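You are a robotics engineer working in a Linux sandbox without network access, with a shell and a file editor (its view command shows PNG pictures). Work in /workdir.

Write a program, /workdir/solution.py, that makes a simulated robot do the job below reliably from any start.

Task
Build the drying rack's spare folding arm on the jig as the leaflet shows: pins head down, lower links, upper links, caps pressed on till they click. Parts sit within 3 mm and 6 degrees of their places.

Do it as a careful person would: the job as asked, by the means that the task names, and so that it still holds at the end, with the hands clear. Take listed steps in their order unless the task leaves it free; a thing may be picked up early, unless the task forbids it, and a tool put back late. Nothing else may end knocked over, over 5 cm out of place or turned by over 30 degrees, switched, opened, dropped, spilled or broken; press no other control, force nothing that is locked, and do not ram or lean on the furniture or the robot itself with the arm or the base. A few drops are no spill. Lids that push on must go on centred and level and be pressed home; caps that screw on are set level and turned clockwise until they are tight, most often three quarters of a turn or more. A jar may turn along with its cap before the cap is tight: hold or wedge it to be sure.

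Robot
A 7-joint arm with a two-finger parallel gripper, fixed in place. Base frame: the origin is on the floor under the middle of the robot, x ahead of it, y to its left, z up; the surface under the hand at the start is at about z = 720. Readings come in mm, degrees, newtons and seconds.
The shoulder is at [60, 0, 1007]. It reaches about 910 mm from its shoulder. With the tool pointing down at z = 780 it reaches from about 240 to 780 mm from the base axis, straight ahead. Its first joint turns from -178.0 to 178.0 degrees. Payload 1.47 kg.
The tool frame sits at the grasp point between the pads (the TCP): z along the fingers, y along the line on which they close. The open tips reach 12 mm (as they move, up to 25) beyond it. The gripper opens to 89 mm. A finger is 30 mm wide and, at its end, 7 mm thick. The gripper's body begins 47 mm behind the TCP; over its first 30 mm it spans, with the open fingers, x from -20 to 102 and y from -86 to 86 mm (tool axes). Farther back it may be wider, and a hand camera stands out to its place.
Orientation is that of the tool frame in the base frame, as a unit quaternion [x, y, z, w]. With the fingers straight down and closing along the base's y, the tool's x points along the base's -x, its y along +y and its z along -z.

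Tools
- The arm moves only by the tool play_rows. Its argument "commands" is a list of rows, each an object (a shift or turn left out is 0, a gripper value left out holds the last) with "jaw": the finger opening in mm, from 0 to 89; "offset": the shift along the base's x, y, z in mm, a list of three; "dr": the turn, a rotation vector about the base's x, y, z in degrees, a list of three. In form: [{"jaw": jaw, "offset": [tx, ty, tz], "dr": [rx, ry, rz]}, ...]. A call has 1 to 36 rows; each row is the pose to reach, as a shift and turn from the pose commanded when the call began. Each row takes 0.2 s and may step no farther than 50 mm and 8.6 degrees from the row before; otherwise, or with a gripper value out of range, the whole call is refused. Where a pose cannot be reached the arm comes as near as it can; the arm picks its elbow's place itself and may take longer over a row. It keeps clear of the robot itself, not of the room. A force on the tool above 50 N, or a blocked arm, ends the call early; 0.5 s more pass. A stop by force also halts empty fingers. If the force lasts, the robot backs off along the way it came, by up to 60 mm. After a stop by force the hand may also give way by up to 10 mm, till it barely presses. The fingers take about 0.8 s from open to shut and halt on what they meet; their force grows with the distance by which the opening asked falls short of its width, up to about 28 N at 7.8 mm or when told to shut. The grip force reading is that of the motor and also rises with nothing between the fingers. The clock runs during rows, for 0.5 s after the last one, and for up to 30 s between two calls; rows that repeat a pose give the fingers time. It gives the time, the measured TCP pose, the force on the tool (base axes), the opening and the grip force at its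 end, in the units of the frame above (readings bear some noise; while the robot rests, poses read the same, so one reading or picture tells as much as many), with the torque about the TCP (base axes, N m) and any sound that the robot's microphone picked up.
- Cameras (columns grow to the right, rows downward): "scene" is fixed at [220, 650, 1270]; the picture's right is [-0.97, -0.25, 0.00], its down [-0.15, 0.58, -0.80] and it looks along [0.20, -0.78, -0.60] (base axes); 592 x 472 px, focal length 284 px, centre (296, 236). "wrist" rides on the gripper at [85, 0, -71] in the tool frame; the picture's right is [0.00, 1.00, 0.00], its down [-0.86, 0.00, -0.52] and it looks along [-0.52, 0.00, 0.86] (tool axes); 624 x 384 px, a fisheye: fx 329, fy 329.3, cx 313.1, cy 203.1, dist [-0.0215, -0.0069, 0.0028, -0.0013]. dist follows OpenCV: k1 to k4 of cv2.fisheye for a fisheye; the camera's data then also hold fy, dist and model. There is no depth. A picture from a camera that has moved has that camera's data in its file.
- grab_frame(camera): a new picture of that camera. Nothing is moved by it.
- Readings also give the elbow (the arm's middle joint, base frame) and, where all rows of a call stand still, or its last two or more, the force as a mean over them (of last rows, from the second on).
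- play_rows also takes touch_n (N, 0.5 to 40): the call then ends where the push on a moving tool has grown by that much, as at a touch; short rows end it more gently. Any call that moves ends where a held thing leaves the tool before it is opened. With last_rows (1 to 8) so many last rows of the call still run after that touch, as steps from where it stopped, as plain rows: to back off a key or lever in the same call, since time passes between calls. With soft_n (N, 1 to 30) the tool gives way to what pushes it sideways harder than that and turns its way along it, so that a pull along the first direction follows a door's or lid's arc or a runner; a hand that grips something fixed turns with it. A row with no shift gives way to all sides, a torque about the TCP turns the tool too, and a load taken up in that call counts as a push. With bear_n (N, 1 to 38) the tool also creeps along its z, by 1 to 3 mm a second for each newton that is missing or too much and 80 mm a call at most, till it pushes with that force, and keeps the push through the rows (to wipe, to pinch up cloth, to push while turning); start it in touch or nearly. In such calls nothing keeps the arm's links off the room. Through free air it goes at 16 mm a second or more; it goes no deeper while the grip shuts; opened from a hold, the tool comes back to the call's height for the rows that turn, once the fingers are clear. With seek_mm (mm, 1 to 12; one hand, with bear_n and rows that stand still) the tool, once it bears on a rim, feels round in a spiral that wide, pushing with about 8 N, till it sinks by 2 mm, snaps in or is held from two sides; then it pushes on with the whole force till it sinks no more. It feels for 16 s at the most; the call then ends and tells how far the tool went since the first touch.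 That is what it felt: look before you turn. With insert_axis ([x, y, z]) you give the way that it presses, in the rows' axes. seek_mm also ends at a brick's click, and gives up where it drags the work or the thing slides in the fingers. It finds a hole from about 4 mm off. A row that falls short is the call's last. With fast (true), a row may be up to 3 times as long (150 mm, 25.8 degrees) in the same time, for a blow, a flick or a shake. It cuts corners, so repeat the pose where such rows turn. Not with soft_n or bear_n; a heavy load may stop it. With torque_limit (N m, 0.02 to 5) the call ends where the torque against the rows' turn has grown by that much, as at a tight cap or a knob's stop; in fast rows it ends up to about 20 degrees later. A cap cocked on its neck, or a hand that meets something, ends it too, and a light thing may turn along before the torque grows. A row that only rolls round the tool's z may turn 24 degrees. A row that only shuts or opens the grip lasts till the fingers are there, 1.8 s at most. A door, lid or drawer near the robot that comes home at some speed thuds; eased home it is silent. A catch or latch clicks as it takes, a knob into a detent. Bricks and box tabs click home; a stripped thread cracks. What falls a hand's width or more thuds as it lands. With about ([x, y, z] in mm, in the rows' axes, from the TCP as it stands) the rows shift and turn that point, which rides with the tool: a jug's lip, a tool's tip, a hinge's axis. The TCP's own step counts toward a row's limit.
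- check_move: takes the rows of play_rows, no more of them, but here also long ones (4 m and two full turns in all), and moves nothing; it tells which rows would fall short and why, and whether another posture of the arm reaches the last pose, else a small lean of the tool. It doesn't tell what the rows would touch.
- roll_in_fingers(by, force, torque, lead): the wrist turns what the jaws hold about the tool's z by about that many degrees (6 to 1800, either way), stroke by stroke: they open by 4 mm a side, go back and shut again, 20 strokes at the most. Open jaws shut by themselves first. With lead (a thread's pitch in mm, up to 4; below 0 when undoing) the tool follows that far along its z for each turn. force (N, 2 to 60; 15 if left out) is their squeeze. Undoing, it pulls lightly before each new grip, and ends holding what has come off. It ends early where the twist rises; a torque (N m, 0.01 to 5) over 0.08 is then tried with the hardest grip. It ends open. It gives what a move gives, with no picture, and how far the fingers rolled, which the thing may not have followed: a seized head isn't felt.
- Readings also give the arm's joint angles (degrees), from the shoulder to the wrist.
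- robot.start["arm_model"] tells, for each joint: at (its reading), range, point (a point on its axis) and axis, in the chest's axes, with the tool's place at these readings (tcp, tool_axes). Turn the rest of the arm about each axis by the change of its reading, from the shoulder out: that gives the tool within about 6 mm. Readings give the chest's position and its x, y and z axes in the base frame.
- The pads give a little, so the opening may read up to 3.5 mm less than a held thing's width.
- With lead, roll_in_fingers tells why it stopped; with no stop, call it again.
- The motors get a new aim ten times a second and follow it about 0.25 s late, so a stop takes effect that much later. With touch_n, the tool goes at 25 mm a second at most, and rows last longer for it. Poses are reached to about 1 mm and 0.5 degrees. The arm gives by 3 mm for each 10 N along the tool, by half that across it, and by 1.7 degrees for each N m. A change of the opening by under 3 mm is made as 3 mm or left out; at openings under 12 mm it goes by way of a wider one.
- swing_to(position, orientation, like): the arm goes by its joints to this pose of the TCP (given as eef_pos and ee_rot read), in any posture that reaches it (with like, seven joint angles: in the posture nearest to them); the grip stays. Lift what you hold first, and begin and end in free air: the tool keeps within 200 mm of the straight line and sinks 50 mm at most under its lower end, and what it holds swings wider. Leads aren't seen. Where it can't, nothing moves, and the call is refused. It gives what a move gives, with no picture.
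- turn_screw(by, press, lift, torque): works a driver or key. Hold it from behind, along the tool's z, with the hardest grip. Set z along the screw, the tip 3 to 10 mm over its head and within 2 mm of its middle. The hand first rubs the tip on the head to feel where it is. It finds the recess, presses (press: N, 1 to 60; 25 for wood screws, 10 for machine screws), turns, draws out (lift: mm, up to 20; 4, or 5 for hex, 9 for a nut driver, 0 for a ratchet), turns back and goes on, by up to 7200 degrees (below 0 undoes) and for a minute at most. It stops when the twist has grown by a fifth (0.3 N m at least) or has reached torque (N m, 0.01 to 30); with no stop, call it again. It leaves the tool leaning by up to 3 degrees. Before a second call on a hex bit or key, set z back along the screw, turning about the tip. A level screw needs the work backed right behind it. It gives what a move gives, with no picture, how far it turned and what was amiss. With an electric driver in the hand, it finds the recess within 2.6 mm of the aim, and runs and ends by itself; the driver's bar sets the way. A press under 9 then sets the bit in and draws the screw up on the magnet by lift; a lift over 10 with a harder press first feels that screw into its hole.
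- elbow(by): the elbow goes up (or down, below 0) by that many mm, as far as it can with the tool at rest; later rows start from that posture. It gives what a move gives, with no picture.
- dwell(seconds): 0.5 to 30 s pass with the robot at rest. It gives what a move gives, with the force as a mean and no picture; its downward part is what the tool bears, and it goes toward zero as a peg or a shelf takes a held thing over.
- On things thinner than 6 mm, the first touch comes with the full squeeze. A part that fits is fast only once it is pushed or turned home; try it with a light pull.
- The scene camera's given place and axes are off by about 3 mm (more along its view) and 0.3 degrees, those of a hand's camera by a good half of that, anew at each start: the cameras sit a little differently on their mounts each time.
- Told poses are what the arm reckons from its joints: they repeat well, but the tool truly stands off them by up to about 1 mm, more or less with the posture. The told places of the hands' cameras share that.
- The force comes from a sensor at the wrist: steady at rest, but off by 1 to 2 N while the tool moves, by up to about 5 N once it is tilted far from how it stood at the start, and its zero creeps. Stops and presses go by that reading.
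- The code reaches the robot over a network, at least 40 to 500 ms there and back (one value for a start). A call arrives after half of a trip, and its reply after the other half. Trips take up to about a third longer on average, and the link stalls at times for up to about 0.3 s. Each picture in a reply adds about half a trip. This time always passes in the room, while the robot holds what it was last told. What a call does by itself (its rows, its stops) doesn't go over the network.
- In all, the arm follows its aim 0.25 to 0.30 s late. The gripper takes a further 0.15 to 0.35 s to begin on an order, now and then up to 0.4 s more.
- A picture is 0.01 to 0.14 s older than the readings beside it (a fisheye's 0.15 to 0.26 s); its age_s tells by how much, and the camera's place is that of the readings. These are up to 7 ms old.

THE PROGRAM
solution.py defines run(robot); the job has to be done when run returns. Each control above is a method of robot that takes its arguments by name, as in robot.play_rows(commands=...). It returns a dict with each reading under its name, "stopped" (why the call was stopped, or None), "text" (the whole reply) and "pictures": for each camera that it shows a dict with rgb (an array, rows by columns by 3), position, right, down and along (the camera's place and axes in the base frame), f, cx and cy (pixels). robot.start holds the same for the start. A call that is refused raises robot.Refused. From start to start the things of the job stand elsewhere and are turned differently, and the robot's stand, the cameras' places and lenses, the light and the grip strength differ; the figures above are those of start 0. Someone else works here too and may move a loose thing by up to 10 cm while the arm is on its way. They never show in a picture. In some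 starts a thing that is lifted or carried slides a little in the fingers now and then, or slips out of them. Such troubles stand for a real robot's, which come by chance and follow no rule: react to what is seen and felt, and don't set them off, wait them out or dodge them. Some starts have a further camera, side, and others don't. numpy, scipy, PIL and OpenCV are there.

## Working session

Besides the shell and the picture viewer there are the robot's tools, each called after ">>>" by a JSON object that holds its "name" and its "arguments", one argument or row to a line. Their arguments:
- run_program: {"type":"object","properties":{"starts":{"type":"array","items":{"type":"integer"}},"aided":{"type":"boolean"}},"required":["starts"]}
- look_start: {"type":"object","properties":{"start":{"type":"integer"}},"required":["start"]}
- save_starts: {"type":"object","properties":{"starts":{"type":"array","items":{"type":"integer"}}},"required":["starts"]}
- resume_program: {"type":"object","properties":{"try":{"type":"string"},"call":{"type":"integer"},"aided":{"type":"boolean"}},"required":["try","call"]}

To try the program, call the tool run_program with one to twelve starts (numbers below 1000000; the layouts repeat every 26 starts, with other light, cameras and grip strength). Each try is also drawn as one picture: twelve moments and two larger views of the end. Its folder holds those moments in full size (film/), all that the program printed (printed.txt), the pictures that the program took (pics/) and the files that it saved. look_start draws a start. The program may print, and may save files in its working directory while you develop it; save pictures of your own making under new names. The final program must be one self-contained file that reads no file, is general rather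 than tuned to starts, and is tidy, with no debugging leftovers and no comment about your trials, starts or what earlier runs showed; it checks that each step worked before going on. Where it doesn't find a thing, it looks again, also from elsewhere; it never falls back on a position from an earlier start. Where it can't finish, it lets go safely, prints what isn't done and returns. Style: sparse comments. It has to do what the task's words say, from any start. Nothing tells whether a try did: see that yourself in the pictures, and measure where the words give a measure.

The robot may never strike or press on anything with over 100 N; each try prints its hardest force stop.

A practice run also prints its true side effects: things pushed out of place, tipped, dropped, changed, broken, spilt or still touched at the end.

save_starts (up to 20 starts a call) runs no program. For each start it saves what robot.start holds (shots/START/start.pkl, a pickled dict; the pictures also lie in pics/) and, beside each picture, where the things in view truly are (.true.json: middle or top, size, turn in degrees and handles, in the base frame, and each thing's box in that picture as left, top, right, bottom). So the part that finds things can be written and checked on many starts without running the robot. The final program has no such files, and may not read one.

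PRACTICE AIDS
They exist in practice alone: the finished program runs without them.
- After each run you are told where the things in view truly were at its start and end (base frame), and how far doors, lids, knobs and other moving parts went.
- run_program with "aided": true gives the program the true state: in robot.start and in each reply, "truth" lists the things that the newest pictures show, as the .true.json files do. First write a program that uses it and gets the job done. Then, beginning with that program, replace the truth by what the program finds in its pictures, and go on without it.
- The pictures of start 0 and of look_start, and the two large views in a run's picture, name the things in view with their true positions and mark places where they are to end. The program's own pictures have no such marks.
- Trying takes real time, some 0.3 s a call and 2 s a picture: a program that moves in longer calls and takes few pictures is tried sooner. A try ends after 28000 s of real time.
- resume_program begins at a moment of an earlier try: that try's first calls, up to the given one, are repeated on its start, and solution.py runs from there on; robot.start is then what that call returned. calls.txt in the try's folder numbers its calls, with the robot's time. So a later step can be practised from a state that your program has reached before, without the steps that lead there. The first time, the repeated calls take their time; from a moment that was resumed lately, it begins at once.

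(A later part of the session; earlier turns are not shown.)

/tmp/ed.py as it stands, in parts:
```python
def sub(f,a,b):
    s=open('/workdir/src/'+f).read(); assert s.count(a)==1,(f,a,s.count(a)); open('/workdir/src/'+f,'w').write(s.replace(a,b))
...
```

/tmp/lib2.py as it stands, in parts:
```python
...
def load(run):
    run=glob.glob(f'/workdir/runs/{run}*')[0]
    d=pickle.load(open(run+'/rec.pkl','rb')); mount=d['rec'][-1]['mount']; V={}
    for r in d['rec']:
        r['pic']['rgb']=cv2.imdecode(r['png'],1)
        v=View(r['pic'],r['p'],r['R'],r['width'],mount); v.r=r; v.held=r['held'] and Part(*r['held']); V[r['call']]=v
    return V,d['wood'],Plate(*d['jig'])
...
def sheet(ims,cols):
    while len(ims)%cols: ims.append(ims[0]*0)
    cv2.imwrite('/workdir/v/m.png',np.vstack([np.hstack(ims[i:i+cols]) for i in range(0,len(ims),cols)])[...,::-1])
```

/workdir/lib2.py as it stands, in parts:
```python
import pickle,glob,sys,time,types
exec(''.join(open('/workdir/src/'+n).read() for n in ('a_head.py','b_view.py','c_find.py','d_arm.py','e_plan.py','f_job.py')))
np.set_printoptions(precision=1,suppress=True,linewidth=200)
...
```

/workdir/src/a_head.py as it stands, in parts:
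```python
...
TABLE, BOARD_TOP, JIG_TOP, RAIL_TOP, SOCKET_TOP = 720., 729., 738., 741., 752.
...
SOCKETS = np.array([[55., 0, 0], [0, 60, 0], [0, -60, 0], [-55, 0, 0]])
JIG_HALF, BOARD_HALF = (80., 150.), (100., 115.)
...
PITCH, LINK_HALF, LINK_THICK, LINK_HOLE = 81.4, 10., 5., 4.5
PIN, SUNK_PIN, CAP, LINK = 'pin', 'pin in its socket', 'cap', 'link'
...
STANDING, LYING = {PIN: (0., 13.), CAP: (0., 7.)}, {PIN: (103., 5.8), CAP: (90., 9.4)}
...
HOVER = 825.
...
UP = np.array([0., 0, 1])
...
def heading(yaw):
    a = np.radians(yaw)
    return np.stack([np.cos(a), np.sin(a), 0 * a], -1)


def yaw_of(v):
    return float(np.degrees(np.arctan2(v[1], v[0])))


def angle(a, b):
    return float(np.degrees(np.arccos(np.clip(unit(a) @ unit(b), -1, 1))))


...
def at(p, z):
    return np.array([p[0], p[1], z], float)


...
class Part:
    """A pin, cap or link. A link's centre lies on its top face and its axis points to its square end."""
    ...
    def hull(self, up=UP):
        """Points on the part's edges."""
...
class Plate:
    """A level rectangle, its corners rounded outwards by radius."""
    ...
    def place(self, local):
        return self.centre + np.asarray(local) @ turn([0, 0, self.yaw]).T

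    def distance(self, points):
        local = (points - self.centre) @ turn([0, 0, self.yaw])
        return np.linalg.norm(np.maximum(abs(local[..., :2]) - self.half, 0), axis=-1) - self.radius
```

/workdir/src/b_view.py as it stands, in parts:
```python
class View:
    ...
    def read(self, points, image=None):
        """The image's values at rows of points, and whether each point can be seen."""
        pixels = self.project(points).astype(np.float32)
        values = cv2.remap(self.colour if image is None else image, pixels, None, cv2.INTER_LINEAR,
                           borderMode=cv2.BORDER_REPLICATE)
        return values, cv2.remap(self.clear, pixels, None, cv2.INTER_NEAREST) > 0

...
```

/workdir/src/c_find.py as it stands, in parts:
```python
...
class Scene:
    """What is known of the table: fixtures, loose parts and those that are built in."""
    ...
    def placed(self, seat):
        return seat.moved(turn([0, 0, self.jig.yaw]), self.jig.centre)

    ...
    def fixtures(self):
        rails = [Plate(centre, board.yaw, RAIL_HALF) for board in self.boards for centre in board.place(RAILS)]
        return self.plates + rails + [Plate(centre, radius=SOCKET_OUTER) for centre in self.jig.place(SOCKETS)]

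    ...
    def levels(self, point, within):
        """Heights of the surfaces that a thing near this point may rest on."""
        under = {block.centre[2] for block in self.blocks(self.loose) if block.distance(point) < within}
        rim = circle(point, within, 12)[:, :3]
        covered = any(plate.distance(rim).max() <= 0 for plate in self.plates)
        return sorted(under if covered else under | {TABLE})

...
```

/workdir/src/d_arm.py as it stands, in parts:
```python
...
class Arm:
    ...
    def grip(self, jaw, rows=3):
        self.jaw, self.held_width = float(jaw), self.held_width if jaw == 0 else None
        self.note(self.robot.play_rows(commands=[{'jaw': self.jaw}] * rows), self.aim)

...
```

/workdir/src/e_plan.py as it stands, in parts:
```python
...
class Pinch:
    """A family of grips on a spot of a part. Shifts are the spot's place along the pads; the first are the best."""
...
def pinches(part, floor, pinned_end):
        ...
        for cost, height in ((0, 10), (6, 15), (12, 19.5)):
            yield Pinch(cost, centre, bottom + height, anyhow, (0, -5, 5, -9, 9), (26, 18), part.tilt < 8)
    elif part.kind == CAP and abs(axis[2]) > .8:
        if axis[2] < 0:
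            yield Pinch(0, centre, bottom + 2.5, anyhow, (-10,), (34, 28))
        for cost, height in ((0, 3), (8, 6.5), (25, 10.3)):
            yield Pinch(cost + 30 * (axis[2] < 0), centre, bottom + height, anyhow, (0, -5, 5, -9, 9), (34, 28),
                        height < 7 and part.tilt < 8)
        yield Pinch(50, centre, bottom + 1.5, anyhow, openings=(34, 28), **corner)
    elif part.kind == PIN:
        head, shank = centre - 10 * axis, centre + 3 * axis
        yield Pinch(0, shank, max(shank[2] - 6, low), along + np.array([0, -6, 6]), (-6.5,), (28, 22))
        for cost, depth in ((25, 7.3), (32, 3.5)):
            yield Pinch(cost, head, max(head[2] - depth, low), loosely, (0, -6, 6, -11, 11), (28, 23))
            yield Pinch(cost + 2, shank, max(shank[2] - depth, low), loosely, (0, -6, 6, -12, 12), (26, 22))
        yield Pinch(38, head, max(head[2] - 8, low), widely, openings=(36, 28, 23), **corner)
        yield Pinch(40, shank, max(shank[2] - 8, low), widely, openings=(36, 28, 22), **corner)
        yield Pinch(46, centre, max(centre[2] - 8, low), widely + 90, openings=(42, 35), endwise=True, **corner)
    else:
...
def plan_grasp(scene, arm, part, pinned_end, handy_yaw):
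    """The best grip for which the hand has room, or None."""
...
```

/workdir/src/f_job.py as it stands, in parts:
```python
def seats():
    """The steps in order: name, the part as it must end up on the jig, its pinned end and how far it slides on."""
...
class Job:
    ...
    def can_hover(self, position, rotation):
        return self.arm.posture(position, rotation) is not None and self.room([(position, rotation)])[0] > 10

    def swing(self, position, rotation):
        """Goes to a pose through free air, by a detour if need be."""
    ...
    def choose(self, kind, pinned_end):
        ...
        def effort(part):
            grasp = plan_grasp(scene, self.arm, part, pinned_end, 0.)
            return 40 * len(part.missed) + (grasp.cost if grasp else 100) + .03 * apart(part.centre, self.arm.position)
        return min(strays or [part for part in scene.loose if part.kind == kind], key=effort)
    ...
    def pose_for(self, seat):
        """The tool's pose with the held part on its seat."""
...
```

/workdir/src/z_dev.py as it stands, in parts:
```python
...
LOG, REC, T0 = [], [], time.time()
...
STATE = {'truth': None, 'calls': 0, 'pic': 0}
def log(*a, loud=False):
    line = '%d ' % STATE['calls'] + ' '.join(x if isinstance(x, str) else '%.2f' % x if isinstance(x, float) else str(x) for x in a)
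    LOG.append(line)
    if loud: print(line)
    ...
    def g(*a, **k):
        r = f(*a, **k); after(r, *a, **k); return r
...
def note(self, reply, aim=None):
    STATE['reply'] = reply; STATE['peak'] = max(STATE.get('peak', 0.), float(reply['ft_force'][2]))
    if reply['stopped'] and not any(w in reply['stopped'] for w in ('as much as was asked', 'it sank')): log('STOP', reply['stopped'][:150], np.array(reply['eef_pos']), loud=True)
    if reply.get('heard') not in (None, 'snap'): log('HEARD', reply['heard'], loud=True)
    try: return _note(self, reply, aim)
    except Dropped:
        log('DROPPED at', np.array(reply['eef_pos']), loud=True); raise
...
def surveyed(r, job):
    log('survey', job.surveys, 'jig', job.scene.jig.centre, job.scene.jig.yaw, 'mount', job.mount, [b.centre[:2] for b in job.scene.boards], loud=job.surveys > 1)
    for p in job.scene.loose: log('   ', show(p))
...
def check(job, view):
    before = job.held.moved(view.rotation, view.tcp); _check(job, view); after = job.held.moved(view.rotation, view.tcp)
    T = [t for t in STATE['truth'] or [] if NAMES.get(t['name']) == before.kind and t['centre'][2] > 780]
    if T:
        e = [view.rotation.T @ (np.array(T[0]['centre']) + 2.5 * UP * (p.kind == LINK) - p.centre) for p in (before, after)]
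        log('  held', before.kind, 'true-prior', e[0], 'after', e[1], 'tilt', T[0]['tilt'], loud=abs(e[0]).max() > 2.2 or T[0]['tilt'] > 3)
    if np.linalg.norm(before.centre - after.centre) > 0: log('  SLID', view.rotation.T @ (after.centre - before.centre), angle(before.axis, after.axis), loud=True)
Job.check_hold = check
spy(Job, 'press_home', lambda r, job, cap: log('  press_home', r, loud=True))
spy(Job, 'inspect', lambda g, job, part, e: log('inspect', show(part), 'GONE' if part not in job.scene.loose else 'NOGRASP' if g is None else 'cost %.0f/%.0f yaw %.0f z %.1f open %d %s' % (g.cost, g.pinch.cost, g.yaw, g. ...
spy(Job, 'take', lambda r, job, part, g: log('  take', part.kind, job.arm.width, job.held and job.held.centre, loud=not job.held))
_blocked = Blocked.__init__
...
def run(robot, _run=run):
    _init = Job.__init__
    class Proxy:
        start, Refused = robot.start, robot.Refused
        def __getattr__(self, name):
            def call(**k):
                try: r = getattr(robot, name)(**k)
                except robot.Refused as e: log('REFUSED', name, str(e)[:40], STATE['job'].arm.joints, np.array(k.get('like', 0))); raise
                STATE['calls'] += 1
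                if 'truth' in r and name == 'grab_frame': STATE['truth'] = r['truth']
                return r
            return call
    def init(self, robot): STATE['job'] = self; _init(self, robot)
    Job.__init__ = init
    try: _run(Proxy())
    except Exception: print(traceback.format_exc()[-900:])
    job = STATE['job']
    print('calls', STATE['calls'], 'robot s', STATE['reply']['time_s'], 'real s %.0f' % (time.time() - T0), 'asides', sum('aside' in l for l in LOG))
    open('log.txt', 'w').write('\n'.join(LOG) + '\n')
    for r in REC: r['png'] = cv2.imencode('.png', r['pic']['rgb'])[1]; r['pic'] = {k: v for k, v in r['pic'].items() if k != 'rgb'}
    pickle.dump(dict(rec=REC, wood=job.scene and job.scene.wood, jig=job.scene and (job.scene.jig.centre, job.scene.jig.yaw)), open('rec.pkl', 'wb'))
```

```bash
cd /workdir && export OMP_NUM_THREADS=1 && cp lib2.py /tmp/lib2.py && cat > /tmp/mc.py <<'E'
exec(open('/workdir/lib2.py').read())
arm=Arm(types.SimpleNamespace(start=pickle.load(open('/workdir/shots/0/start.pkl','rb'))))
def scene_at(jx,jy,gap,kind,rng):
    s=Scene(None,Plate(np.array([jx,jy,752.]),0)); s.boards=[Plate(np.array([jx+20,jy+sg*(265+gap),729.]),0,BOARD_HALF) for sg in (1,-1)]
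    s.tall=np.full(s.grid.xy.shape[:2],TABLE,np.float32)
    S=[x[1] for x in seats()]
    if kind==PIN:
        s.built=S[:rng.integers(4)]
        s.loose=[Part(LINK,b.place([dx,0,17.]),heading(90)) for b in s.boards for dx in (20,75)]
    else: s.built=S[:8+rng.integers(4)]
    return s
def posed(kind,xy,z,yaw,mode):
    if mode=='lie':
        t,h=LYING[kind]; return Part(kind,at(xy,z+h+.9*(kind==PIN)),heading(yaw)*np.sin(np.radians(t))+UP*np.cos(np.radians(t)))
    return Part(kind,at(xy,z+STANDING[kind][1]),UP*(1 if mode=='up' else -1))
def collides(s,p):
    h=p.hull()
    for b in s.fixtures():
        if ((b.distance(h)<=0)&(h[:,2]<b.centre[2]-1.2)).any(): return True
    for q in s.loose+[s.placed(x) for x in s.built]:
        if q.kind==LINK:
            if ((Plate(q.centre,yaw_of(q.axis),(PITCH+10,10)).distance(h)<=0)&(h[:,2]>q.centre[2]-5)&(h[:,2]<q.centre[2]-.5)).any() or (Plate(q.centre,yaw_of(q.axis),(PITCH+10,10)).distance(h).min()<=0 and h[:,2].max()>q.centre[2]-5 and h[:,2].min()<q.centre[2]-1): return True
        elif (np.linalg.norm((h-q.centre)[:,:2],axis=1)<(9.4 if q.kind==CAP else 4)).any(): return True
    return False
def sample(kind,rng):
    while True:
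        jx,jy=rng.choice([538,588]),rng.choice([-80,-30,20,70]); s=scene_at(jx,jy,30,kind,rng)
        src=np.array([jx+rng.uniform(-170,100),jy+rng.choice([-1,1])*rng.uniform(170,420)]); dst=s.jig.place(SOCKETS[rng.integers(4)])[:2]
        xy=src+(dst-src)*np.clip(rng.uniform(-.4,1.4),0,1)+rng.normal(size=2)*12
        z=s.levels(at(xy,0),.1)[-1]
        if z>740: continue
        mode='lie' if rng.random()<(.8 if kind==PIN else .4) else 'up' if kind==PIN or rng.random()<.6 else 'down'
        yaw=rng.uniform(-180,180); p=posed(kind,xy,z,yaw,mode)
        if collides(s,p): continue
        if mode=='lie':
            d=heading(yaw+rng.choice([-90,90]))[:2]
            for _ in range(int(rng.exponential(35))):
                z2=max([l for l in s.levels(at(xy+d,0),.1) if l<=z],default=TABLE)
                q=posed(kind,xy+d,z2,yaw,mode)
                if collides(s,q):
                    if z2<z:
                        q=posed(kind,xy+d*14,z2,yaw,mode)
                        if not collides(s,q): xy,z,p=xy+d*14,z2,q; continue
                    break
                xy,z,p=xy+d,z2,q
        s.loose.append(p); return s,p,mode,z
if __name__=='__main__':
    kind=sys.argv[1]; rng=np.random.default_rng(1); N=int(sys.argv[2]); bad=[]; costs=[]
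    for i in range(N):
        s,p,mode,z=sample(kind,rng); g=plan_grasp(s,arm,p,1,0); costs.append(g.cost if g else 999)
        if g is None: bad.append((s,p,mode,z)); print(i,mode,z,(p.centre-s.jig.centre)[:2],'yaw %.0f'%yaw_of(p.axis),s.jig.centre[:2])
    print(kind,len(bad),'of',N,np.histogram(costs,[0,15,35,50,70,998,1000])[0])
E
time (python3 /tmp/mc.py pin 300 > /tmp/o1.txt & python3 /tmp/mc.py cap 300 > /tmp/o2.txt; wait); cat /tmp/o1.txt /tmp/o2.txt
```

```text
64 lie 729.0 [  18.2 -358. ] yaw -59 [588.  70.]
79 lie 720.0 [  22.3 -157.7] yaw 18 [538. -30.]
115 lie 720.0 [  13.6 -157.5] yaw 6 [588. -30.]
117 lie 729.0 [  22.2 -315.9] yaw 83 [538.  20.]
129 lie 729.0 [  16.9 -288.9] yaw -114 [588.  20.]
254 lie 729.0 [ 81.6 201. ] yaw -31 [588.  70.]
281 lie 720.0 [ 21.7 163.7] yaw 28 [538.  20.]
287 lie 729.0 [ 22.1 220. ] yaw 83 [538.  70.]
291 lie 729.0 [  19.3 -325.5] yaw 103 [538. -30.]
pin 9 of 300 [104 137  21  23   6   9]
3 down 738.0 [ -3.5 -36.9] yaw -180 [538.  70.]
19 up 738.0 [ -7.5 -32.3] yaw 0 [588.  20.]
21 lie 738.0 [-43.   53.6] yaw -104 [588.  20.]
28 down 738.0 [10.6  7. ] yaw -180 [588.  20.]
59 up 738.0 [-18.  -12.9] yaw 0 [588. -30.]
65 down 738.0 [  28.1 -113.6] yaw -180 [538.  20.]
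87 up 738.0 [ -8.6 103.4] yaw 0 [538. -30.]
88 down 738.0 [ 32.8 -59.8] yaw -180 [588.  20.]
101 lie 738.0 [13.7 -9. ] yaw -167 [588. -30.]
106 up 738.0 [-20.9  -8. ] yaw 0 [588. -80.]
107 down 738.0 [39.1 87.1] yaw -180 [538. -30.]
110 up 738.0 [-23.6  -3.8] yaw 0 [538.  20.]
115 up 738.0 [33.9 39.8] yaw 0 [588.  20.]
117 up 738.0 [-54.1 -25.2] yaw 0 [588. -30.]
121 down 738.0 [ -26.3 -113.5] yaw -180 [538. -80.]
137 up 738.0 [-42.7 -87.1] yaw 0 [588.  20.]
139 down 738.0 [-22.6  99.9] yaw -180 [538. -80.]
142 up 738.0 [-35.7 116.1] yaw 0 [538. -30.]
154 down 738.0 [ 2.  86.4] yaw -180 [588. -80.]
187 lie 738.0 [-47.9 -72.7] yaw -177 [588. -80.]
189 down 738.0 [43.6 54.5] yaw -180 [538. -30.]
198 up 738.0 [-26.5 -48.9] yaw 0 [538. -80.]
205 lie 738.0 [-15.  110.5] yaw 166 [588.  70.]
207 up 738.0 [  7.  -17.8] yaw 0 [588. -30.]
211 down 738.0 [ 10.7 -17.7] yaw -180 [588. -80.]
220 up 738.0 [ 18.3 105. ] yaw 0 [538.  20.]
229 up 738.0 [ -1.2 -97.9] yaw 0 [538.  20.]
235 up 738.0 [-5.  82.9] yaw 0 [588.  70.]
240 up 738.0 [ -4.4 101.7] yaw 0 [538.  20.]
246 up 738.0 [-27.6   5.9] yaw 0 [588. -30.]
254 up 738.0 [ -7.4 100.9] yaw 0 [588. -80.]
256 up 738.0 [-45.9  29.8] yaw 0 [538.  70.]
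275 lie 738.0 [ -1.4 -28. ] yaw 16 [538.  20.]
286 down 738.0 [-51.3  95.2] yaw -180 [538.  20.]
293 down 738.0 [-15.1 -96.4] yaw -180 [538. -30.]
cap 35 of 300 [202  20  26  14   3  35]
real	1m2.531s
user	1m46.159s
sys	0m0.429s
```

```bash
cd /workdir && export OMP_NUM_THREADS=1 && cat > /tmp/mc2.py <<'E'
src=open('/tmp/mc.py').read().split("if __name__")[0]; exec(src)
import collections
kind=sys.argv[1]; rng=np.random.default_rng(1); N=int(sys.argv[2])
base=pinches
cases=[]
for i in range(N):
    s,p,mode,z=sample(kind,rng)
    if plan_grasp(s,arm,p,1,0) is None: cases.append((i,s,p,mode,z))
print(len(cases))
def extra(name):
    def gen(part,floor,e):
        centre,axis,bottom=part.centre,part.axis,part.hull()[:,2].min(); along=yaw_of(axis); anyhow=np.arange(0.,360,5); low=floor+1.2
        widely = along + np.add.outer([0, 180], [0, -10, 10, -22, 22, -34, 34, -45, 45]).ravel()
        sh=(0,-4,4,-8,8,-12,12)
        if part.kind==CAP and abs(axis[2])>.8:
            if name=='tight': yield Pinch(60,centre,bottom+10.3,anyhow,sh,(23,))
            if name=='tight7': yield Pinch(60,centre,bottom+7,anyhow,sh,(23,))
            if name.startswith('tilt'):
                t,h=map(float,name[4:].split('_')); yield Pinch(60,centre,bottom+h,anyhow,(-12,-8,-16),(28,23),tilt=t)
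        elif part.kind==CAP:
            if name=='tight':
                yield Pinch(60,centre,centre[2]-2,widely,sh,(24,)); yield Pinch(60,centre,centre[2]+4,widely+90,sh,(28,22,19),endwise=True)
            if name.startswith('tilt'):
                t,h=map(float,name[4:].split('_')); yield Pinch(60,centre,bottom+h,widely,(-12,-8,-16),(28,23),tilt=t); yield Pinch(60,centre,bottom+h,widely+90,(-12,-8,-16),(28,23,19),tilt=t,endwise=True)
        else:
            head, shank = centre - 10 * axis, centre + 3 * axis
            if name=='tight':
                yield Pinch(60,head,head[2]-2.5,widely,sh,(23,20)); yield Pinch(60,centre+8*axis,low,widely,sh,(18,14)); yield Pinch(60,shank,low,widely,sh,(20,))
            if name=='tight7': yield Pinch(60,centre,low,widely+90,sh,(36,31),endwise=True)
            if name.startswith('tilt'):
                t,h=map(float,name[4:].split('_'))
                if h<5: yield Pinch(60,centre+9*axis,low,widely,(-12,-8,-16,-19),(22,18,14),tilt=t)
                yield Pinch(60,head,bottom+h,widely,(-12,-8,-16),(23,20),tilt=t)
    return gen
names=['tight','tight7','tilt45_1.5','tilt45_6','tilt25_6','tilt25_1.5']; res={}
for n in names:
    pinches=extra(n); res[n]=[plan_grasp(s,arm,p,1,0) is not None for i,s,p,m,z in cases]; print(n,sum(res[n]),''.join('x' if r else '.' for r in res[n]))
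anyr=np.any(list(res.values()),0); print('any',anyr.sum())
for r,(i,s,p,mode,z) in zip(anyr,cases):
    if not r: print(i,mode,z,(p.centre-s.jig.centre)[:2],'yaw %.0f'%yaw_of(p.axis),len(s.built))
E
time (python3 /tmp/mc2.py pin 600 > /tmp/o1.txt & python3 /tmp/mc2.py cap 400 > /tmp/o2.txt; wait); cat /tmp/o1.txt /tmp/o2.txt
```

```text
23
tight 6 x...xx.x.......x.x.....
tight7 9 x...xx.xx....x.x.xx....
tilt45_1.5 1 ......................x
tilt45_6 4 x....x..........xx.....
tilt25_6 3 .......x.........xx....
tilt25_1.5 8 ....xx.x.....x.x.xx...x
any 11
79 lie 720.0 [  22.3 -157.7] yaw 18 1
115 lie 720.0 [  13.6 -157.5] yaw 6 3
117 lie 729.0 [  22.2 -315.9] yaw 83 0
281 lie 720.0 [ 21.7 163.7] yaw 28 1
302 lie 729.0 [ 22.7 272.2] yaw 84 2
309 lie 720.0 [-34.5 158. ] yaw -174 1
321 lie 720.0 [  39.9 -161.4] yaw -16 2
333 lie 729.0 [  66.4 -227.6] yaw 5 1
364 lie 720.0 [-37.2 157.9] yaw -165 3
534 lie 720.0 [ -9.6 157.9] yaw -19 0
535 lie 729.0 [  64.1 -266.9] yaw 58 1
546 lie 729.0 [  61.7 -305.1] yaw 75 3
46
tight 12 ..xx.x..x.....x....xx.x.xx..............x.x...
tight7 8 ...x.x........x.....x...xx..............x.x...
tilt45_1.5 1 ...x..........................................
tilt45_6 8 ..xx.x.............xx.x.................x.x...
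tilt25_6 16 ..xxxxx......xx..x.xx.x.x........x......x.xx..
tilt25_1.5 9 ..xx.x.......x...x.xx.x..........x............
any 18
3 down 738.0 [ -3.5 -36.9] yaw -180 9
19 up 738.0 [ -7.5 -32.3] yaw 0 11
88 down 738.0 [ 32.8 -59.8] yaw -180 11
106 up 738.0 [-20.9  -8. ] yaw 0 8
107 down 738.0 [39.1 87.1] yaw -180 10
110 up 738.0 [-23.6  -3.8] yaw 0 11
115 up 738.0 [33.9 39.8] yaw 0 10
137 up 738.0 [-42.7 -87.1] yaw 0 8
139 down 738.0 [-22.6  99.9] yaw -180 11
154 down 738.0 [ 2.  86.4] yaw -180 10
198 up 738.0 [-26.5 -48.9] yaw 0 10
207 up 738.0 [  7.  -17.8] yaw 0 11
229 up 738.0 [ -1.2 -97.9] yaw 0 10
235 up 738.0 [-5.  82.9] yaw 0 9
240 up 738.0 [ -4.4 101.7] yaw 0 11
246 up 738.0 [-27.6   5.9] yaw 0 11
254 up 738.0 [ -7.4 100.9] yaw 0 11
256 up 738.0 [-45.9  29.8] yaw 0 9
275 lie 738.0 [ -1.4 -28. ] yaw 16 10
293 down 738.0 [-15.1 -96.4] yaw -180 10
303 lie 738.0 [ 3.9 88.3] yaw 171 11
320 down 738.0 [-16.9  22.6] yaw -180 10
337 down 738.0 [-31.5 -50.2] yaw -180 8
342 up 738.0 [30.1 60.3] yaw 0 10
349 up 738.0 [15.5 98.5] yaw 0 11
373 down 738.0 [-34.8  65.4] yaw -180 9
385 up 738.0 [35.1 73.8] yaw 0 10
390 up 738.0 [-21.1  98.3] yaw 0 10
real	1m38.881s
user	3m14.115s
sys	0m0.336s
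```

```bash
cd /workdir && cat > src/z_drop.py <<'E'


# ---- development: let go of parts on the way, to practise the recovery
DROP = {PIN: .5, LINK: .5, CAP: .75}
_install = Job.install
def install(job, seat, depth):
    arm = job.arm
    if 'rng' not in STATE: STATE['rng'] = np.random.default_rng(int(abs(job.scene.jig.centre.sum() * 1000 + job.mount[0] * 1e5)))
    rng, first = STATE['rng'], STATE.get('step') != len(job.steps)
    STATE['step'] = len(job.steps)
    if first and rng.random() < DROP[seat.kind]:
        p, R = job.pose_for(seat); t = float(np.clip(rng.uniform(-.2, 1.4), 0, 1))
        spin = Rotation.from_matrix(R @ arm.rotation.T).as_rotvec()
        R = Rotation.from_rotvec(spin * t).as_matrix() @ arm.rotation if t < 1 else R
        p = at(arm.position + (p - arm.position) * t + rng.normal(size=3) * 4, HOVER)
        if t > 0 and job.can_hover(p, R): job.swing(p, R)
        log('LETGO', seat.kind, 't', t, arm.position, loud=True)
        arm.grip(arm.width + 12, 3); arm.grip(0, 3)
        raise Dropped
    return _install(job, seat, depth)
Job.install = install
E
cat > build.sh <<'E'
#!/bin/bash
cd /workdir/src
cat a_head.py b_view.py c_find.py d_arm.py e_plan.py f_job.py > ../solution.py
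[ "$1" = dev ] || [ "$1" = drop ] && cat z_dev.py >> ../solution.py
[ "$1" = drop ] && cat z_drop.py >> ../solution.py
python3 -m py_compile ../solution.py && wc -l ../solution.py
E
python3 - <<'E'
from ed import *
sub('z_dev.py',"log('  press_home', r, loud=True)","log('  press_home', r, loud=not r)")
sub('z_dev.py',"loud=abs(e[0]).max() > 2.2 or T[0]['tilt'] > 3","loud=abs(e[1]).max() > 2.5 or T[0]['tilt'] > 8")
sub('z_dev.py',"angle(before.axis, after.axis), loud=True)","angle(before.axis, after.axis))")
sub('z_dev.py',"""log('STOP', reply['stopped'][:150], np.array(reply['eef_pos']), loud=True)""","""log('STOP', reply['stopped'][:100], np.array(reply['eef_pos']), loud='left the tool' not in reply['stopped'])""")
sub('z_dev.py',"log('HEARD', reply['heard'], loud=True)","log('HEARD', reply['heard'], loud=reply['heard'] != 'thud')")
sub('z_dev.py',"[b.centre[:2] for b in job.scene.boards], loud=job.surveys > 1)","[b.centre[:2] for b in job.scene.boards])")
sub('z_dev.py',"job.held and job.held.centre, loud=not job.held)","job.held and job.held.centre)")
sub('z_dev.py',"'tilted' * bool(g.pinch.tilt)), loud=g is None)","'tilted' * bool(g.pinch.tilt)))")
sub('z_dev.py',"""'asides', sum('aside' in l for l in LOG))""","""{w: sum(w in l for l in LOG) for w in ('aside', 'survey', 'GONE', 'NOGRASP', 'LETGO', '0 None')})""")
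sub('z_drop.py',"arm.position, loud=True)","arm.position)")
sub('e_plan.py','''        yield Pinch(50, centre, bottom + 1.5, anyhow, openings=(34, 28), **corner)
''','''        yield Pinch(50, centre, bottom + 1.5, anyhow, openings=(34, 28), **corner)
        yield Pinch(60, centre, bottom + 6, anyhow, (-12, -8, -16), (28, 23), tilt=25.)
''')
E
./build.sh drop
```

```text
1462 ../solution.py
```

>>> {"name": "run_program", "arguments": {
  "starts": [78,79,81,83,89,95,97,100],
  "aided": true
}}

```text
start 78: the program ran to its end; ended at 1356 s after 758 calls; force stops 0; side effects: none; picture: runs/025_start78/film.png
truly, at the start (base frame, mm): pivot pin middle [477.0, 273.0, 742.0], turned 90.0 degrees; pivot pin middle [529.0, 203.0, 742.0], turned 11.0 degrees; pivot pin middle [371.0, -247.0, 733.0], turned 127.0 degrees; pivot pin middle [529.0, -210.0, 742.0], turned 78.0 degrees; flat link middle [591.0, 312.0, 743.0], turned -95.0 degrees; flat link middle [578.0, -275.0, 743.0], turned -90.0 degrees; flat link middle [646.0, 307.0, 743.0], turned -95.0 degrees; flat link middle [633.0, -275.0, 743.0], turned -90.0 degrees; pin cap middle [447.0, 330.0, 727.0], turned -22.0 degrees; pin cap middle [555.0, 360.0, 736.0], turned 127.0 degrees; pin cap middle [527.0, -351.0, 736.0], turned -136.0 degrees; pin cap middle [463.0, -266.0, 736.0], turned 15.0 degrees; blue parts board middle [558.0, -275.0, 730.0], turned -90.0 degrees; link jig middle [538.0, 20.0, 736.0], turned -90.0 degrees
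truly, at the end (base frame, mm): pivot pin middle [483.0, 20.0, 759.0], turned 132.0 degrees; flat link middle [539.0, -40.0, 759.0], turned -132.0 degrees; flat link middle [538.0, 80.0, 759.0], turned -133.0 degrees; flat link middle [538.0, -40.0, 754.0], turned -47.0 degrees; flat link middle [538.0, 80.0, 754.0], turned -48.0 degrees; pin cap middle [539.0, -40.0, 770.0], turned -22.0 degrees; pin cap middle [539.0, 80.0, 770.0], turned 103.0 degrees; pin cap middle [593.0, 20.0, 770.0], turned -116.0 degrees; pin cap middle [566.0, -40.0, 745.0], turned 38.0 degrees; link jig middle [538.0, 20.0, 736.0], turned -90.0 degrees; blue parts board middle [558.0, -275.0, 730.0], turned -90.0 degrees; green parts board middle [572.0, 314.0, 730.0], turned -95.0 degrees
58   verify pin False
181   verify pin False
Not done: cap 4 (a part or the jig is nowhere to be seen).
calls 758 robot s 1355.7 real s 1385 {'aside': 2, 'survey': 9, 'GONE': 9, 'NOGRASP': 1, 'LETGO': 6, '0 None': 0}

start 79: the program ran to its end; ended at 3077 s after 1323 calls; force stops 0; side effects: none; picture: runs/025_start79/film.png
truly, at the start (base frame, mm): pivot pin middle [604.0, 141.0, 733.0], turned -179.0 degrees; pivot pin middle [446.0, 148.0, 733.0], turned -174.0 degrees; pivot pin middle [496.0, -414.0, 742.0], turned 20.0 degrees; pivot pin middle [445.0, -217.0, 733.0], turned -7.0 degrees; flat link middle [578.0, 265.0, 743.0], turned -90.0 degrees; flat link middle [578.0, -325.0, 743.0], turned -90.0 degrees; flat link middle [633.0, 265.0, 743.0], turned -90.0 degrees; flat link middle [633.0, -325.0, 743.0], turned -90.0 degrees; pin cap middle [445.0, 231.0, 727.0], turned 127.0 degrees; pin cap middle [483.0, 300.0, 736.0], turned -5.0 degrees; pin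 cap middle [430.0, -298.0, 727.0], turned -164.0 degrees; pin cap middle [388.0, -345.0, 727.0], turned 167.0 degrees; blue parts board middle [558.0, -325.0, 730.0], turned -90.0 degrees; link jig middle [538.0, -30.0, 736.0], turned -90.0 degrees
truly, at the end (base frame, mm): pivot pin middle [484.0, -30.0, 759.0], turned 103.0 degrees; pivot pin middle [539.0, -90.0, 759.0], turned -87.0 degrees; pivot pin middle [538.0, 30.0, 759.0], turned -29.0 degrees; pivot pin middle [552.0, -77.0, 744.0], turned -95.0 degrees; flat link middle [522.0, 12.0, 740.0], turned -47.0 degrees; flat link middle [538.0, 30.0, 754.0], turned -47.0 degrees; flat link middle [505.0, 0.0, 740.0], turned -47.0 degrees; flat link middle [538.0, -90.0, 757.0], turned -48.0 degrees; pin cap middle [445.0, 231.0, 727.0], turned 127.0 degrees; pin cap middle [483.0, 300.0, 736.0], turned -5.0 degrees; link jig middle [538.0, -30.0, 736.0], turned -90.0 degrees; green parts board middle [558.0, 265.0, 730.0], turned -90.0 degrees; blue parts board middle [558.0, -325.0, 730.0], turned -90.0 degrees
58   verify pin False
262   verify link False
295   install link False
331   install link False
367   install link False
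403   install link False
445   verify link False
498   install link False
534   install link False
570   install link False
640   install link False
676   install link False
712   install link False
748   install link False
784   install link False
820   install link False
856   install link False
898   verify link False
945   verify link False
Not done: lower link 2, upper link 1, upper link 2, cap 1, cap 2, cap 3, cap 4 (a part or the jig is nowhere to be seen).
calls 1323 robot s 3076.8 real s 2865 {'aside': 16, 'survey': 9, 'GONE': 16, 'NOGRASP': 0, 'LETGO': 5, '0 None': 0}

start 81: the program ran to its end; ended at 1283 s after 785 calls; force stops 0; side effects: none; picture: runs/025_start81/film.png
truly, at the start (base frame, mm): pivot pin middle [556.0, 437.0, 742.0], turned -121.0 degrees; pivot pin middle [446.0, 243.0, 733.0], turned 100.0 degrees; pivot pin middle [307.0, -248.0, 733.0], turned -91.0 degrees; pivot pin middle [538.0, -402.0, 733.0], turned -46.0 degrees; flat link middle [600.0, 324.0, 743.0], turned -100.0 degrees; flat link middle [578.0, -275.0, 743.0], turned -90.0 degrees; flat link middle [655.0, 314.0, 743.0], turned -100.0 degrees; flat link middle [633.0, -275.0, 743.0], turned -90.0 degrees; pin cap middle [450.0, 366.0, 727.0], turned -170.0 degrees; pin cap middle [524.0, 249.0, 736.0], turned 64.0 degrees; pin cap middle [446.0, -260.0, 727.0], turned -99.0 degrees; pin cap middle [532.0, -256.0, 736.0], turned 78.0 degrees; link jig middle [538.0, 20.0, 736.0], turned -90.0 degrees; blue parts board middle [558.0, -275.0, 730.0], turned -90.0 degrees; green parts board middle [581.0, 327.0, 730.0], turned -100.0 degrees
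truly, at the end (base frame, mm): pivot pin middle [538.0, -40.0, 759.0], turned 14.0 degrees; pivot pin middle [593.0, 20.0, 759.0], turned 106.0 degrees; pivot pin middle [538.0, 80.0, 759.0], turned -42.0 degrees; pivot pin middle [483.0, 19.0, 759.0], turned -8.0 degrees; flat link middle [573.0, 107.0, 755.0], turned -75.0 degrees; flat link middle [537.0, 80.0, 761.0], turned -132.0 degrees; flat link middle [538.0, -41.0, 754.0], turned -48.0 degrees; flat link middle [538.0, 79.0, 754.0], turned -47.0 degrees; pin cap middle [450.0, 366.0, 727.0], turned -170.0 degrees; pin cap middle [524.0, 249.0, 736.0], turned 64.0 degrees; green parts board middle [581.0, 327.0, 730.0], turned -100.0 degrees; link jig middle [538.0, 20.0, 736.0], turned -90.0 degrees; folding arm leaflet middle [885.0, 461.0, 853.0], turned -90.0 degrees; blue t-shirt middle [589.0, 613.0, 752.0], its own corners (two of the hem, then the upper outer ends) [[593.0, 534.0, 721.0], [585.0, 606.0, 721.0], [687.0, 662.0, 721.0], [512.0, 558.0, 721.0]], the middle of its top edge [611.0, 697.0, 725.0], 20% lying open
113   verify pin False
148 DROPPED at [357.7  40.5 824.7]
167 DROPPED at [399.3  38.6 825.4]
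273 DROPPED at [ 577.9 -301.3  785.5]
377   held link true-prior [-0.4 -1.1 -0.7] after [ 1.1 -1.1 -1.6] tilt 9
389   verify link False
Not done: upper link 1, upper link 2, cap 1, cap 2, cap 3, cap 4 (a part or the jig is nowhere to be seen).
calls 785 robot s 1283.0 real s 1149 {'aside': 2, 'survey': 9, 'GONE': 16, 'NOGRASP': 0, 'LETGO': 4, '0 None': 0}

start 83: the program ran to its end; ended at 1012 s after 553 calls; force stops 0; side effects: none; picture: runs/025_start83/film.png
truly, at the start (base frame, mm): pivot pin middle [557.0, 292.0, 742.0], turned 63.0 degrees; pivot pin middle [495.0, 170.0, 733.0], turned 39.0 degrees; pivot pin middle [566.0, -402.0, 742.0], turned 32.0 degrees; pivot pin middle [653.0, -217.0, 742.0], turned -5.0 degrees; flat link middle [628.0, 265.0, 743.0], turned -90.0 degrees; flat link middle [628.0, -329.0, 743.0], turned -90.0 degrees; flat link middle [683.0, 265.0, 743.0], turned -90.0 degrees; flat link middle [683.0, -329.0, 743.0], turned -90.0 degrees; pin cap middle [518.0, 245.0, 736.0], turned 153.0 degrees; pin cap middle [521.0, 348.0, 736.0], turned 139.0 degrees; pin cap middle [419.0, -330.0, 727.0], turned 87.0 degrees; pin cap middle [515.0, -318.0, 736.0], turned 124.0 degrees; blue parts board middle [608.0, -329.0, 730.0], turned -90.0 degrees; link jig middle [588.0, -30.0, 736.0], turned -90.0 degrees
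truly, at the end (base frame, mm): pivot pin middle [588.0, 30.0, 759.0], turned 39.0 degrees; pivot pin middle [588.0, -90.0, 759.0], turned 37.0 degrees; pivot pin middle [533.0, -30.0, 759.0], turned 133.0 degrees; pivot pin middle [643.0, -30.0, 759.0], turned 86.0 degrees; flat link middle [588.0, -90.0, 754.0], turned -47.0 degrees; flat link middle [588.0, 29.0, 754.0], turned -47.0 degrees; flat link middle [588.0, 29.0, 764.0], turned -132.0 degrees; flat link middle [588.0, 30.0, 759.0], turned -114.0 degrees; pin cap middle [419.0, -330.0, 727.0], turned 87.0 degrees; pin cap middle [515.0, -318.0, 736.0], turned 124.0 degrees; link jig middle [588.0, -30.0, 736.0], turned -90.0 degrees; blue parts board middle [608.0, -329.0, 730.0], turned -90.0 degrees
141   verify pin False
275   held link true-prior [-1.7 -0.3  1.7] after [-1.7 -0.3  1.7] tilt 11
278 DROPPED at [571.   11.4 800.2]
285   verify link False
327   verify link False
Not done: upper link 1, upper link 2, cap 1, cap 2, cap 3, cap 4 (a part or the jig is nowhere to be seen).
calls 553 robot s 1011.7 real s 881 {'aside': 1, 'survey': 9, 'GONE': 5, 'NOGRASP': 0, 'LETGO': 2, '0 None': 0}

start 89: the program ran to its end; ended at 941 s after 566 calls; force stops 0; side effects: none; picture: runs/025_start89/film.png
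truly, at the start (base frame, mm): pivot pin middle [446.0, 276.0, 733.0], turned -158.0 degrees; pivot pin middle [667.0, 195.0, 733.0], turned -62.0 degrees; pivot pin middle [334.0, -330.0, 733.0], turned -72.0 degrees; pivot pin middle [668.0, -203.0, 733.0], turned 110.0 degrees; flat link middle [578.0, 265.0, 743.0], turned -90.0 degrees; flat link middle [569.0, -346.0, 743.0], turned -88.0 degrees; flat link middle [633.0, 265.0, 743.0], turned -90.0 degrees; flat link middle [624.0, -344.0, 743.0], turned -88.0 degrees; pin cap middle [461.0, 224.0, 736.0], turned 106.0 degrees; pin cap middle [673.0, 250.0, 727.0], turned 162.0 degrees; pin cap middle [534.0, -399.0, 736.0], turned -154.0 degrees; pin cap middle [491.0, -412.0, 736.0], turned -32.0 degrees; link jig middle [538.0, -30.0, 736.0], turned -90.0 degrees; blue parts board middle [549.0, -346.0, 730.0], turned -88.0 degrees
truly, at the end (base frame, mm): pivot pin middle [538.0, -90.0, 759.0], turned -157.0 degrees; pivot pin middle [483.0, -30.0, 759.0], turned 128.0 degrees; pivot pin middle [538.0, 30.0, 759.0], turned -32.0 degrees; pivot pin middle [593.0, -30.0, 759.0], turned 134.0 degrees; flat link middle [538.0, 30.0, 754.0], turned -48.0 degrees; flat link middle [550.0, -121.0, 759.0], turned -136.0 degrees; flat link middle [538.0, -90.0, 755.0], turned -47.0 degrees; flat link middle [538.0, 30.0, 760.0], turned -133.0 degrees; pin cap middle [461.0, 224.0, 736.0], turned 106.0 degrees; pin cap middle [673.0, 250.0, 727.0], turned 162.0 degrees; pin cap middle [534.0, -399.0, 736.0], turned -154.0 degrees; link jig middle [538.0, -30.0, 736.0], turned -90.0 degrees; green parts board middle [558.0, 265.0, 730.0], turned -90.0 degrees; blue parts board middle [549.0, -346.0, 730.0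], turned -88.0 degrees; folding arm leaflet middle [822.0, 303.0, 853.0], turned -91.0 degrees
222   held link true-prior [-0.4 -1.  -0.7] after [-0.4 -1.  -0.7] tilt 180
274   verify link False
Not done: upper link 2, cap 1, cap 2, cap 3, cap 4 (a part or the jig is nowhere to be seen).
calls 566 robot s 941.3 real s 852 {'aside': 1, 'survey': 9, 'GONE': 7, 'NOGRASP': 0, 'LETGO': 2, '0 None': 0}

start 95: the program ran to its end; ended at 1214 s after 698 calls; force stops 0; side effects: none; picture: runs/025_start95/film.png
truly, at the start (base frame, mm): pivot pin middle [569.0, 284.0, 742.0], turned -7.0 degrees; pivot pin middle [721.0, 139.0, 733.0], turned 2.0 degrees; pivot pin middle [394.0, -309.0, 733.0], turned -55.0 degrees; pivot pin middle [524.0, -232.0, 742.0], turned -64.0 degrees; flat link middle [628.0, 265.0, 743.0], turned -90.0 degrees; flat link middle [625.0, -317.0, 743.0], turned -93.0 degrees; flat link middle [683.0, 265.0, 743.0], turned -90.0 degrees; flat link middle [680.0, -319.0, 743.0], turned -93.0 degrees; pin cap middle [636.0, 408.0, 727.0], turned -110.0 degrees; pin cap middle [494.0, 199.0, 727.0], turned 27.0 degrees; pin cap middle [586.0, -371.0, 736.0], turned -21.0 degrees; pin cap middle [517.0, -402.0, 736.0], turned 5.0 degrees; link jig middle [588.0, -30.0, 736.0], turned -90.0 degrees; blue parts board middle [605.0, -316.0, 730.0], turned -93.0 degrees
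truly, at the end (base frame, mm): pivot pin middle [542.0, 39.0, 744.0], turned -138.0 degrees; flat link middle [588.0, -90.0, 754.0], turned -48.0 degrees; flat link middle [595.0, 24.0, 759.0], turned -139.0 degrees; flat link middle [588.0, -90.0, 759.0], turned -133.0 degrees; flat link middle [589.0, 30.0, 754.0], turned -48.0 degrees; pin cap middle [533.0, -30.0, 770.0], turned 98.0 degrees; pin cap middle [588.0, -90.0, 770.0], turned 27.0 degrees; pin cap middle [643.0, -30.0, 770.0], turned 113.0 degrees; pin cap middle [591.0, 29.0, 769.0], turned 39.0 degrees; link jig middle [588.0, -30.0, 736.0], turned -90.0 degrees; blue parts board middle [605.0, -316.0, 730.0], turned -93.0 degrees; green parts board middle [608.0, 265.0, 730.0], turned -90.0 degrees
85   verify pin False
349 DROPPED at [645.3 157.4 825.7]
394   verify cap False
412 DROPPED at [655.8   3.5 790.8]
425 DROPPED at [656.5   3.7 785.9]
443 DROPPED at [408.2 -46.3 766.6]
542   jig [ 0.4 -2.4] -0.3 1
591   press_home False
Pressed on, but no click was heard: cap 2.
calls 698 robot s 1213.6 real s 1266 {'aside': 6, 'survey': 1, 'GONE': 0, 'NOGRASP': 0, 'LETGO': 8, '0 None': 0}

start 97: the program ran to its end; ended at 1169 s after 705 calls; force stops 0; side effects: none; picture: runs/025_start97/film.png
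truly, at the start (base frame, mm): pivot pin middle [588.0, 260.0, 742.0], turned 31.0 degrees; pivot pin middle [518.0, 211.0, 742.0], turned 161.0 degrees; pivot pin middle [566.0, -434.0, 742.0], turned 150.0 degrees; pivot pin middle [565.0, -236.0, 742.0], turned 83.0 degrees; flat link middle [628.0, 265.0, 743.0], turned -90.0 degrees; flat link middle [628.0, -325.0, 743.0], turned -90.0 degrees; flat link middle [683.0, 265.0, 743.0], turned -90.0 degrees; flat link middle [683.0, -325.0, 743.0], turned -90.0 degrees; pin cap middle [522.0, 392.0, 727.0], turned -79.0 degrees; pin cap middle [456.0, 310.0, 729.0], turned -98.0 degrees; pin cap middle [404.0, -290.0, 727.0], turned -100.0 degrees; pin cap middle [471.0, -301.0, 727.0], turned 117.0 degrees; link jig middle [588.0, -30.0, 736.0], turned -90.0 degrees; green parts board middle [608.0, 265.0, 730.0], turned -90.0 degrees
truly, at the end (base frame, mm): flat link middle [589.0, -90.0, 759.0], turned -132.0 degrees; flat link middle [588.0, 30.0, 754.0], turned -47.0 degrees; flat link middle [589.0, -90.0, 754.0], turned -47.0 degrees; flat link middle [588.0, 30.0, 759.0], turned -132.0 degrees; pin cap middle [588.0, -90.0, 770.0], turned -64.0 degrees; pin cap middle [588.0, 30.0, 770.0], turned -111.0 degrees; pin cap middle [533.0, -30.0, 770.0], turned -25.0 degrees; pin cap middle [644.0, -30.0, 770.0], turned -140.0 degrees; link jig middle [588.0, -30.0, 736.0], turned -90.0 degrees; blue parts board middle [608.0, -325.0, 730.0], turned -90.0 degrees; green parts board middle [608.0, 265.0, 730.0], turned -90.0 degrees
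58   verify pin False
calls 705 robot s 1169.1 real s 1316 {'aside': 4, 'survey': 4, 'GONE': 3, 'NOGRASP': 0, 'LETGO': 7, '0 None': 0}

start 100: the program ran to its end; ended at 1592 s after 822 calls; force stops 0; side effects: none; picture: runs/025_start100/film.png
truly, at the start (base frame, mm): pivot pin middle [587.0, 256.0, 742.0], turned 133.0 degrees; pivot pin middle [477.0, 205.0, 726.0], turned 140.0 degrees; pivot pin middle [371.0, -356.0, 733.0], turned -134.0 degrees; pivot pin middle [557.0, -245.0, 726.0], turned -166.0 degrees; flat link middle [628.0, 215.0, 743.0], turned -90.0 degrees; flat link middle [628.0, -375.0, 743.0], turned -90.0 degrees; flat link middle [683.0, 215.0, 743.0], turned -90.0 degrees; flat link middle [683.0, -375.0, 743.0], turned -90.0 degrees; pin cap middle [550.0, 222.0, 736.0], turned -90.0 degrees; pin cap middle [519.0, -443.0, 736.0], turned 70.0 degrees; pin cap middle [564.0, -409.0, 736.0], turned -23.0 degrees; link jig middle [588.0, -80.0, 736.0], turned -90.0 degrees; green parts board middle [608.0, 215.0, 730.0], turned -90.0 degrees; blue parts board middle [608.0, -375.0, 730.0], turned -90.0 degrees
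truly, at the end (base frame, mm): flat link middle [589.0, -140.0, 754.0], turned -48.0 degrees; flat link middle [588.0, -20.0, 754.0], turned -47.0 degrees; flat link middle [588.0, -20.0, 759.0], turned -132.0 degrees; flat link middle [589.0, -140.0, 759.0], turned -132.0 degrees; pin cap middle [589.0, -20.0, 770.0], turned -110.0 degrees; pin cap middle [534.0, -80.0, 770.0], turned 27.0 degrees; pin cap middle [589.0, -140.0, 770.0], turned 98.0 degrees; pin cap middle [643.0, -80.0, 770.0], turned 14.0 degrees; link jig middle [588.0, -80.0, 736.0], turned -90.0 degrees; green parts board middle [608.0, 215.0, 730.0], turned -90.0 degrees; blue parts board middle [607.0, -375.0, 730.0], turned -90.0 degrees
99   verify pin False
115 DROPPED at [451.  -60.  828.9]
181 DROPPED at [402.2  -6.5 830.4]
315 DROPPED at [503.5 -81.3 828. ]
349 DROPPED at [403.9 -81.  824.9]
434   held link true-prior [-0.7 -0.6 -0.5] after [-0.7 -0.6 -0.5] tilt 180
509   verify link False
calls 820 robot s 1591.7 real s 1530 {'aside': 12, 'survey': 2, 'GONE': 1, 'NOGRASP': 0, 'LETGO': 7, '0 None': 0}
```

```bash
cd /workdir && export OMP_NUM_THREADS=1 && cat > /tmp/t24.py <<'E'
exec(open('/workdir/lib2.py').read())
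ims=[]
for run,call in [a.split(':') for a in sys.argv[1:]]:
    run=glob.glob(f'/workdir/runs/{run}')[0]
    d=pickle.load(open(f'{run}/rec.pkl','rb')); mount=d['rec'][-1]['mount']; jig=Plate(*d['jig'])
    r=min(d['rec'],key=lambda r:abs(r['call']-int(call)))
    im=cv2.imdecode(r['png'],1)[:300,62:562].copy()
    cv2.putText(im,'%s %d'%(run[-8:],r['call']),(5,14),0,.5,(255,255,0),1)
    ims.append(im)
sheet(ims,3)
E
for s in 78 79 81 83 89 95; do echo == $s; grep -n "LETGO\|DROPPED\|GONE\|NOGRASP\|False" runs/025_start$s/log.txt | cut -d: -f2 | cut -c1-105 | head -14; done
```

```text
== 78
50 LETGO pin t 1.00 [590.3  24.8 824.8]
58   verify pin False
173 LETGO pin t 1.00 [479.8  19.5 824.5]
181   verify pin False
247 LETGO link t 0.00 [ 578.3 -301.9  825.3]
286 LETGO link t 0.18 [578.2 275.7 824.5]
378 LETGO cap t 0.81 [566.2 -39.8 825.1]
387 inspect cap [566.9 -40.  745. ] t0 y0 s0.52 (err [0.9 0.  0. ] T0) NOGRASP
390 inspect cap [566.9 -40.  745. ] t0 y0 s0.52 (err [0.9 0.  0. ] T0) GONE
428 LETGO cap t 0.00 [554.6 359.8 824.3]
553 inspect cap [568.  -39.8 745. ] t0 y0 s0.37 (err [2.  0.2 0. ] T0) GONE
582 inspect cap [568.1 -40.1 745. ] t0 y0 s0.33 (err [ 2.1 -0.1  0. ] T0) GONE
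608 inspect cap [567.2 -38.4 745. ] t0 y0 s0.34 (err [1.2 1.6 0. ] T0) GONE
640 inspect cap [567.8 -39.3 745. ] t0 y0 s0.38 (err [1.8 0.7 0. ] T0) GONE
== 79
50 LETGO pin t 0.96 [577.4 -43.6 824.9]
58   verify pin False
98 LETGO pin t 0.81 [528.3 -52.6 824.6]
143 LETGO pin t 0.00 [437.7 148.  824.7]
254 LETGO link t 1.00 [560.9  13.3 825.5]
262   verify link False
295   install link False
331   install link False
367   install link False
403   install link False
445   verify link False
466 inspect link [468.9 103.1 756.5] t100 y-48 s0.53 (err [-67.1  75.1 -10. ] T3) GONE
498   install link False
534   install link False
== 81
105 LETGO pin t 1.00 [539.1 -41.7 825.1]
113   verify pin False
148 DROPPED at [357.7  40.5 824.7]
167 DROPPED at [399.3  38.6 825.4]
232 LETGO pin t 0.07 [ 531.3 -375.8  825. ]
273 DROPPED at [ 577.9 -301.3  785.5]
311 LETGO link t 0.62 [551.8 123.4 824.9]
323 inspect link [595.2  18.3 757.3] t94 y113 s0.61 (err [ 56.2 -61.7   0.8] T0) GONE
359 LETGO link t 0.49 [ 549.1 -120.5  824.8]
389   verify link False
392 inspect link [537.1  80.1 760.1] t90 y48 s0.64 (err [ 0.1  0.1 -3.4] T7) GONE
424 inspect link [ 592.8 -100.5  756.6] t89 y132 s0.53 (err [ 54.8 -59.5   0.1] T0) GONE
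448 inspect link [573.  100.8 754.1] t92 y102 s0.60 (err [-0.  -6.2 -3.4] T13) GONE
477 inspect link [592.3 140.1 763.8] t89 y-133 s0.47 (err [19.3 33.1  6.3] T13) GONE
== 83
133 LETGO pin t 1.00 [528.7 -33.1 825.2]
141   verify pin False
251 LETGO link t 0.45 [ 626.2 -195.3  825.7]
278 DROPPED at [571.   11.4 800.2]
285   verify link False
300 inspect link [622.  111.7 754.7] t93 y-115 s0.61 (err [34.  81.7 -1.8] T0) GONE
327   verify link False
330 inspect link [588.9  31.  766.1] t89 y48 s0.83 (err [0.9 1.  4.6] T0) GONE
362 inspect link [ 643.5 -150.4  755.1] t87 y132 s0.51 (err [ 55.5 -60.4  -1.4] T0) GONE
522 inspect link [646.5  91.1 757.2] t91 y-132 s0.68 (err [58.5 61.1 -4.3] T0) GONE
551 inspect link [ 642.8 -150.2  755.4] t87 y132 s0.51 (err [ 54.8 -60.2  -1.1] T0) GONE
== 89
183 LETGO link t 0.81 [541.   -2.8 825.4]
266 LETGO link t 0.93 [552.3 -80.2 824.9]
274   verify link False
277 inspect link [ 535.2 -101.9  736. ] t90 y51 s0.79 (err [ -2.8 -11.9 -21.5] T180) GONE
318 inspect link [602.6 -59.1 755.7] t88 y-131 s0.59 (err [64.6 30.9 -1.8] T180) GONE
359 inspect link [468.3 -20.5 746. ] t90 y48 s0.47 (err [-69.7 -50.5 -10.5] T0) GONE
416 inspect link [ 485.8 -184.3  743. ] t90 y49 s0.62 (err [-64.2 -63.3 -18.5] T168) GONE
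457 inspect link [590.8 -24.4 746. ] t90 y-47 s0.54 (err [ 52.8 -54.4 -10.5] T0) GONE
526 inspect link [ 485.3 -184.3  743. ] t90 y49 s0.64 (err [-64.7 -63.3 -18.5] T168) GONE
564 inspect link [589.5 -22.3 743. ] t90 y-47 s0.54 (err [ 51.5 -52.3 -13.5] T0) GONE
== 95
77 LETGO pin t 1.00 [581.2  31.8 825.8]
85   verify pin False
149 LETGO pin t 0.67 [580.2  32.5 824.9]
224 LETGO link t 0.16 [ 624.4 -284.5  824.9]
263 LETGO link t 0.41 [603.8 144.  825.2]
302 LETGO link t 0.58 [621.7 108.1 824.7]
349 DROPPED at [645.3 157.4 825.7]
386 LETGO cap t 1.00 [643.1 -25.5 825.1]
394   verify cap False
412 DROPPED at [655.8   3.5 790.8]
425 DROPPED at [656.5   3.7 785.9]
443 DROPPED at [408.2 -46.3 766.6]
524 LETGO cap t 0.35 [ 542.2 -244.7  825. ]
591   press_home False
```

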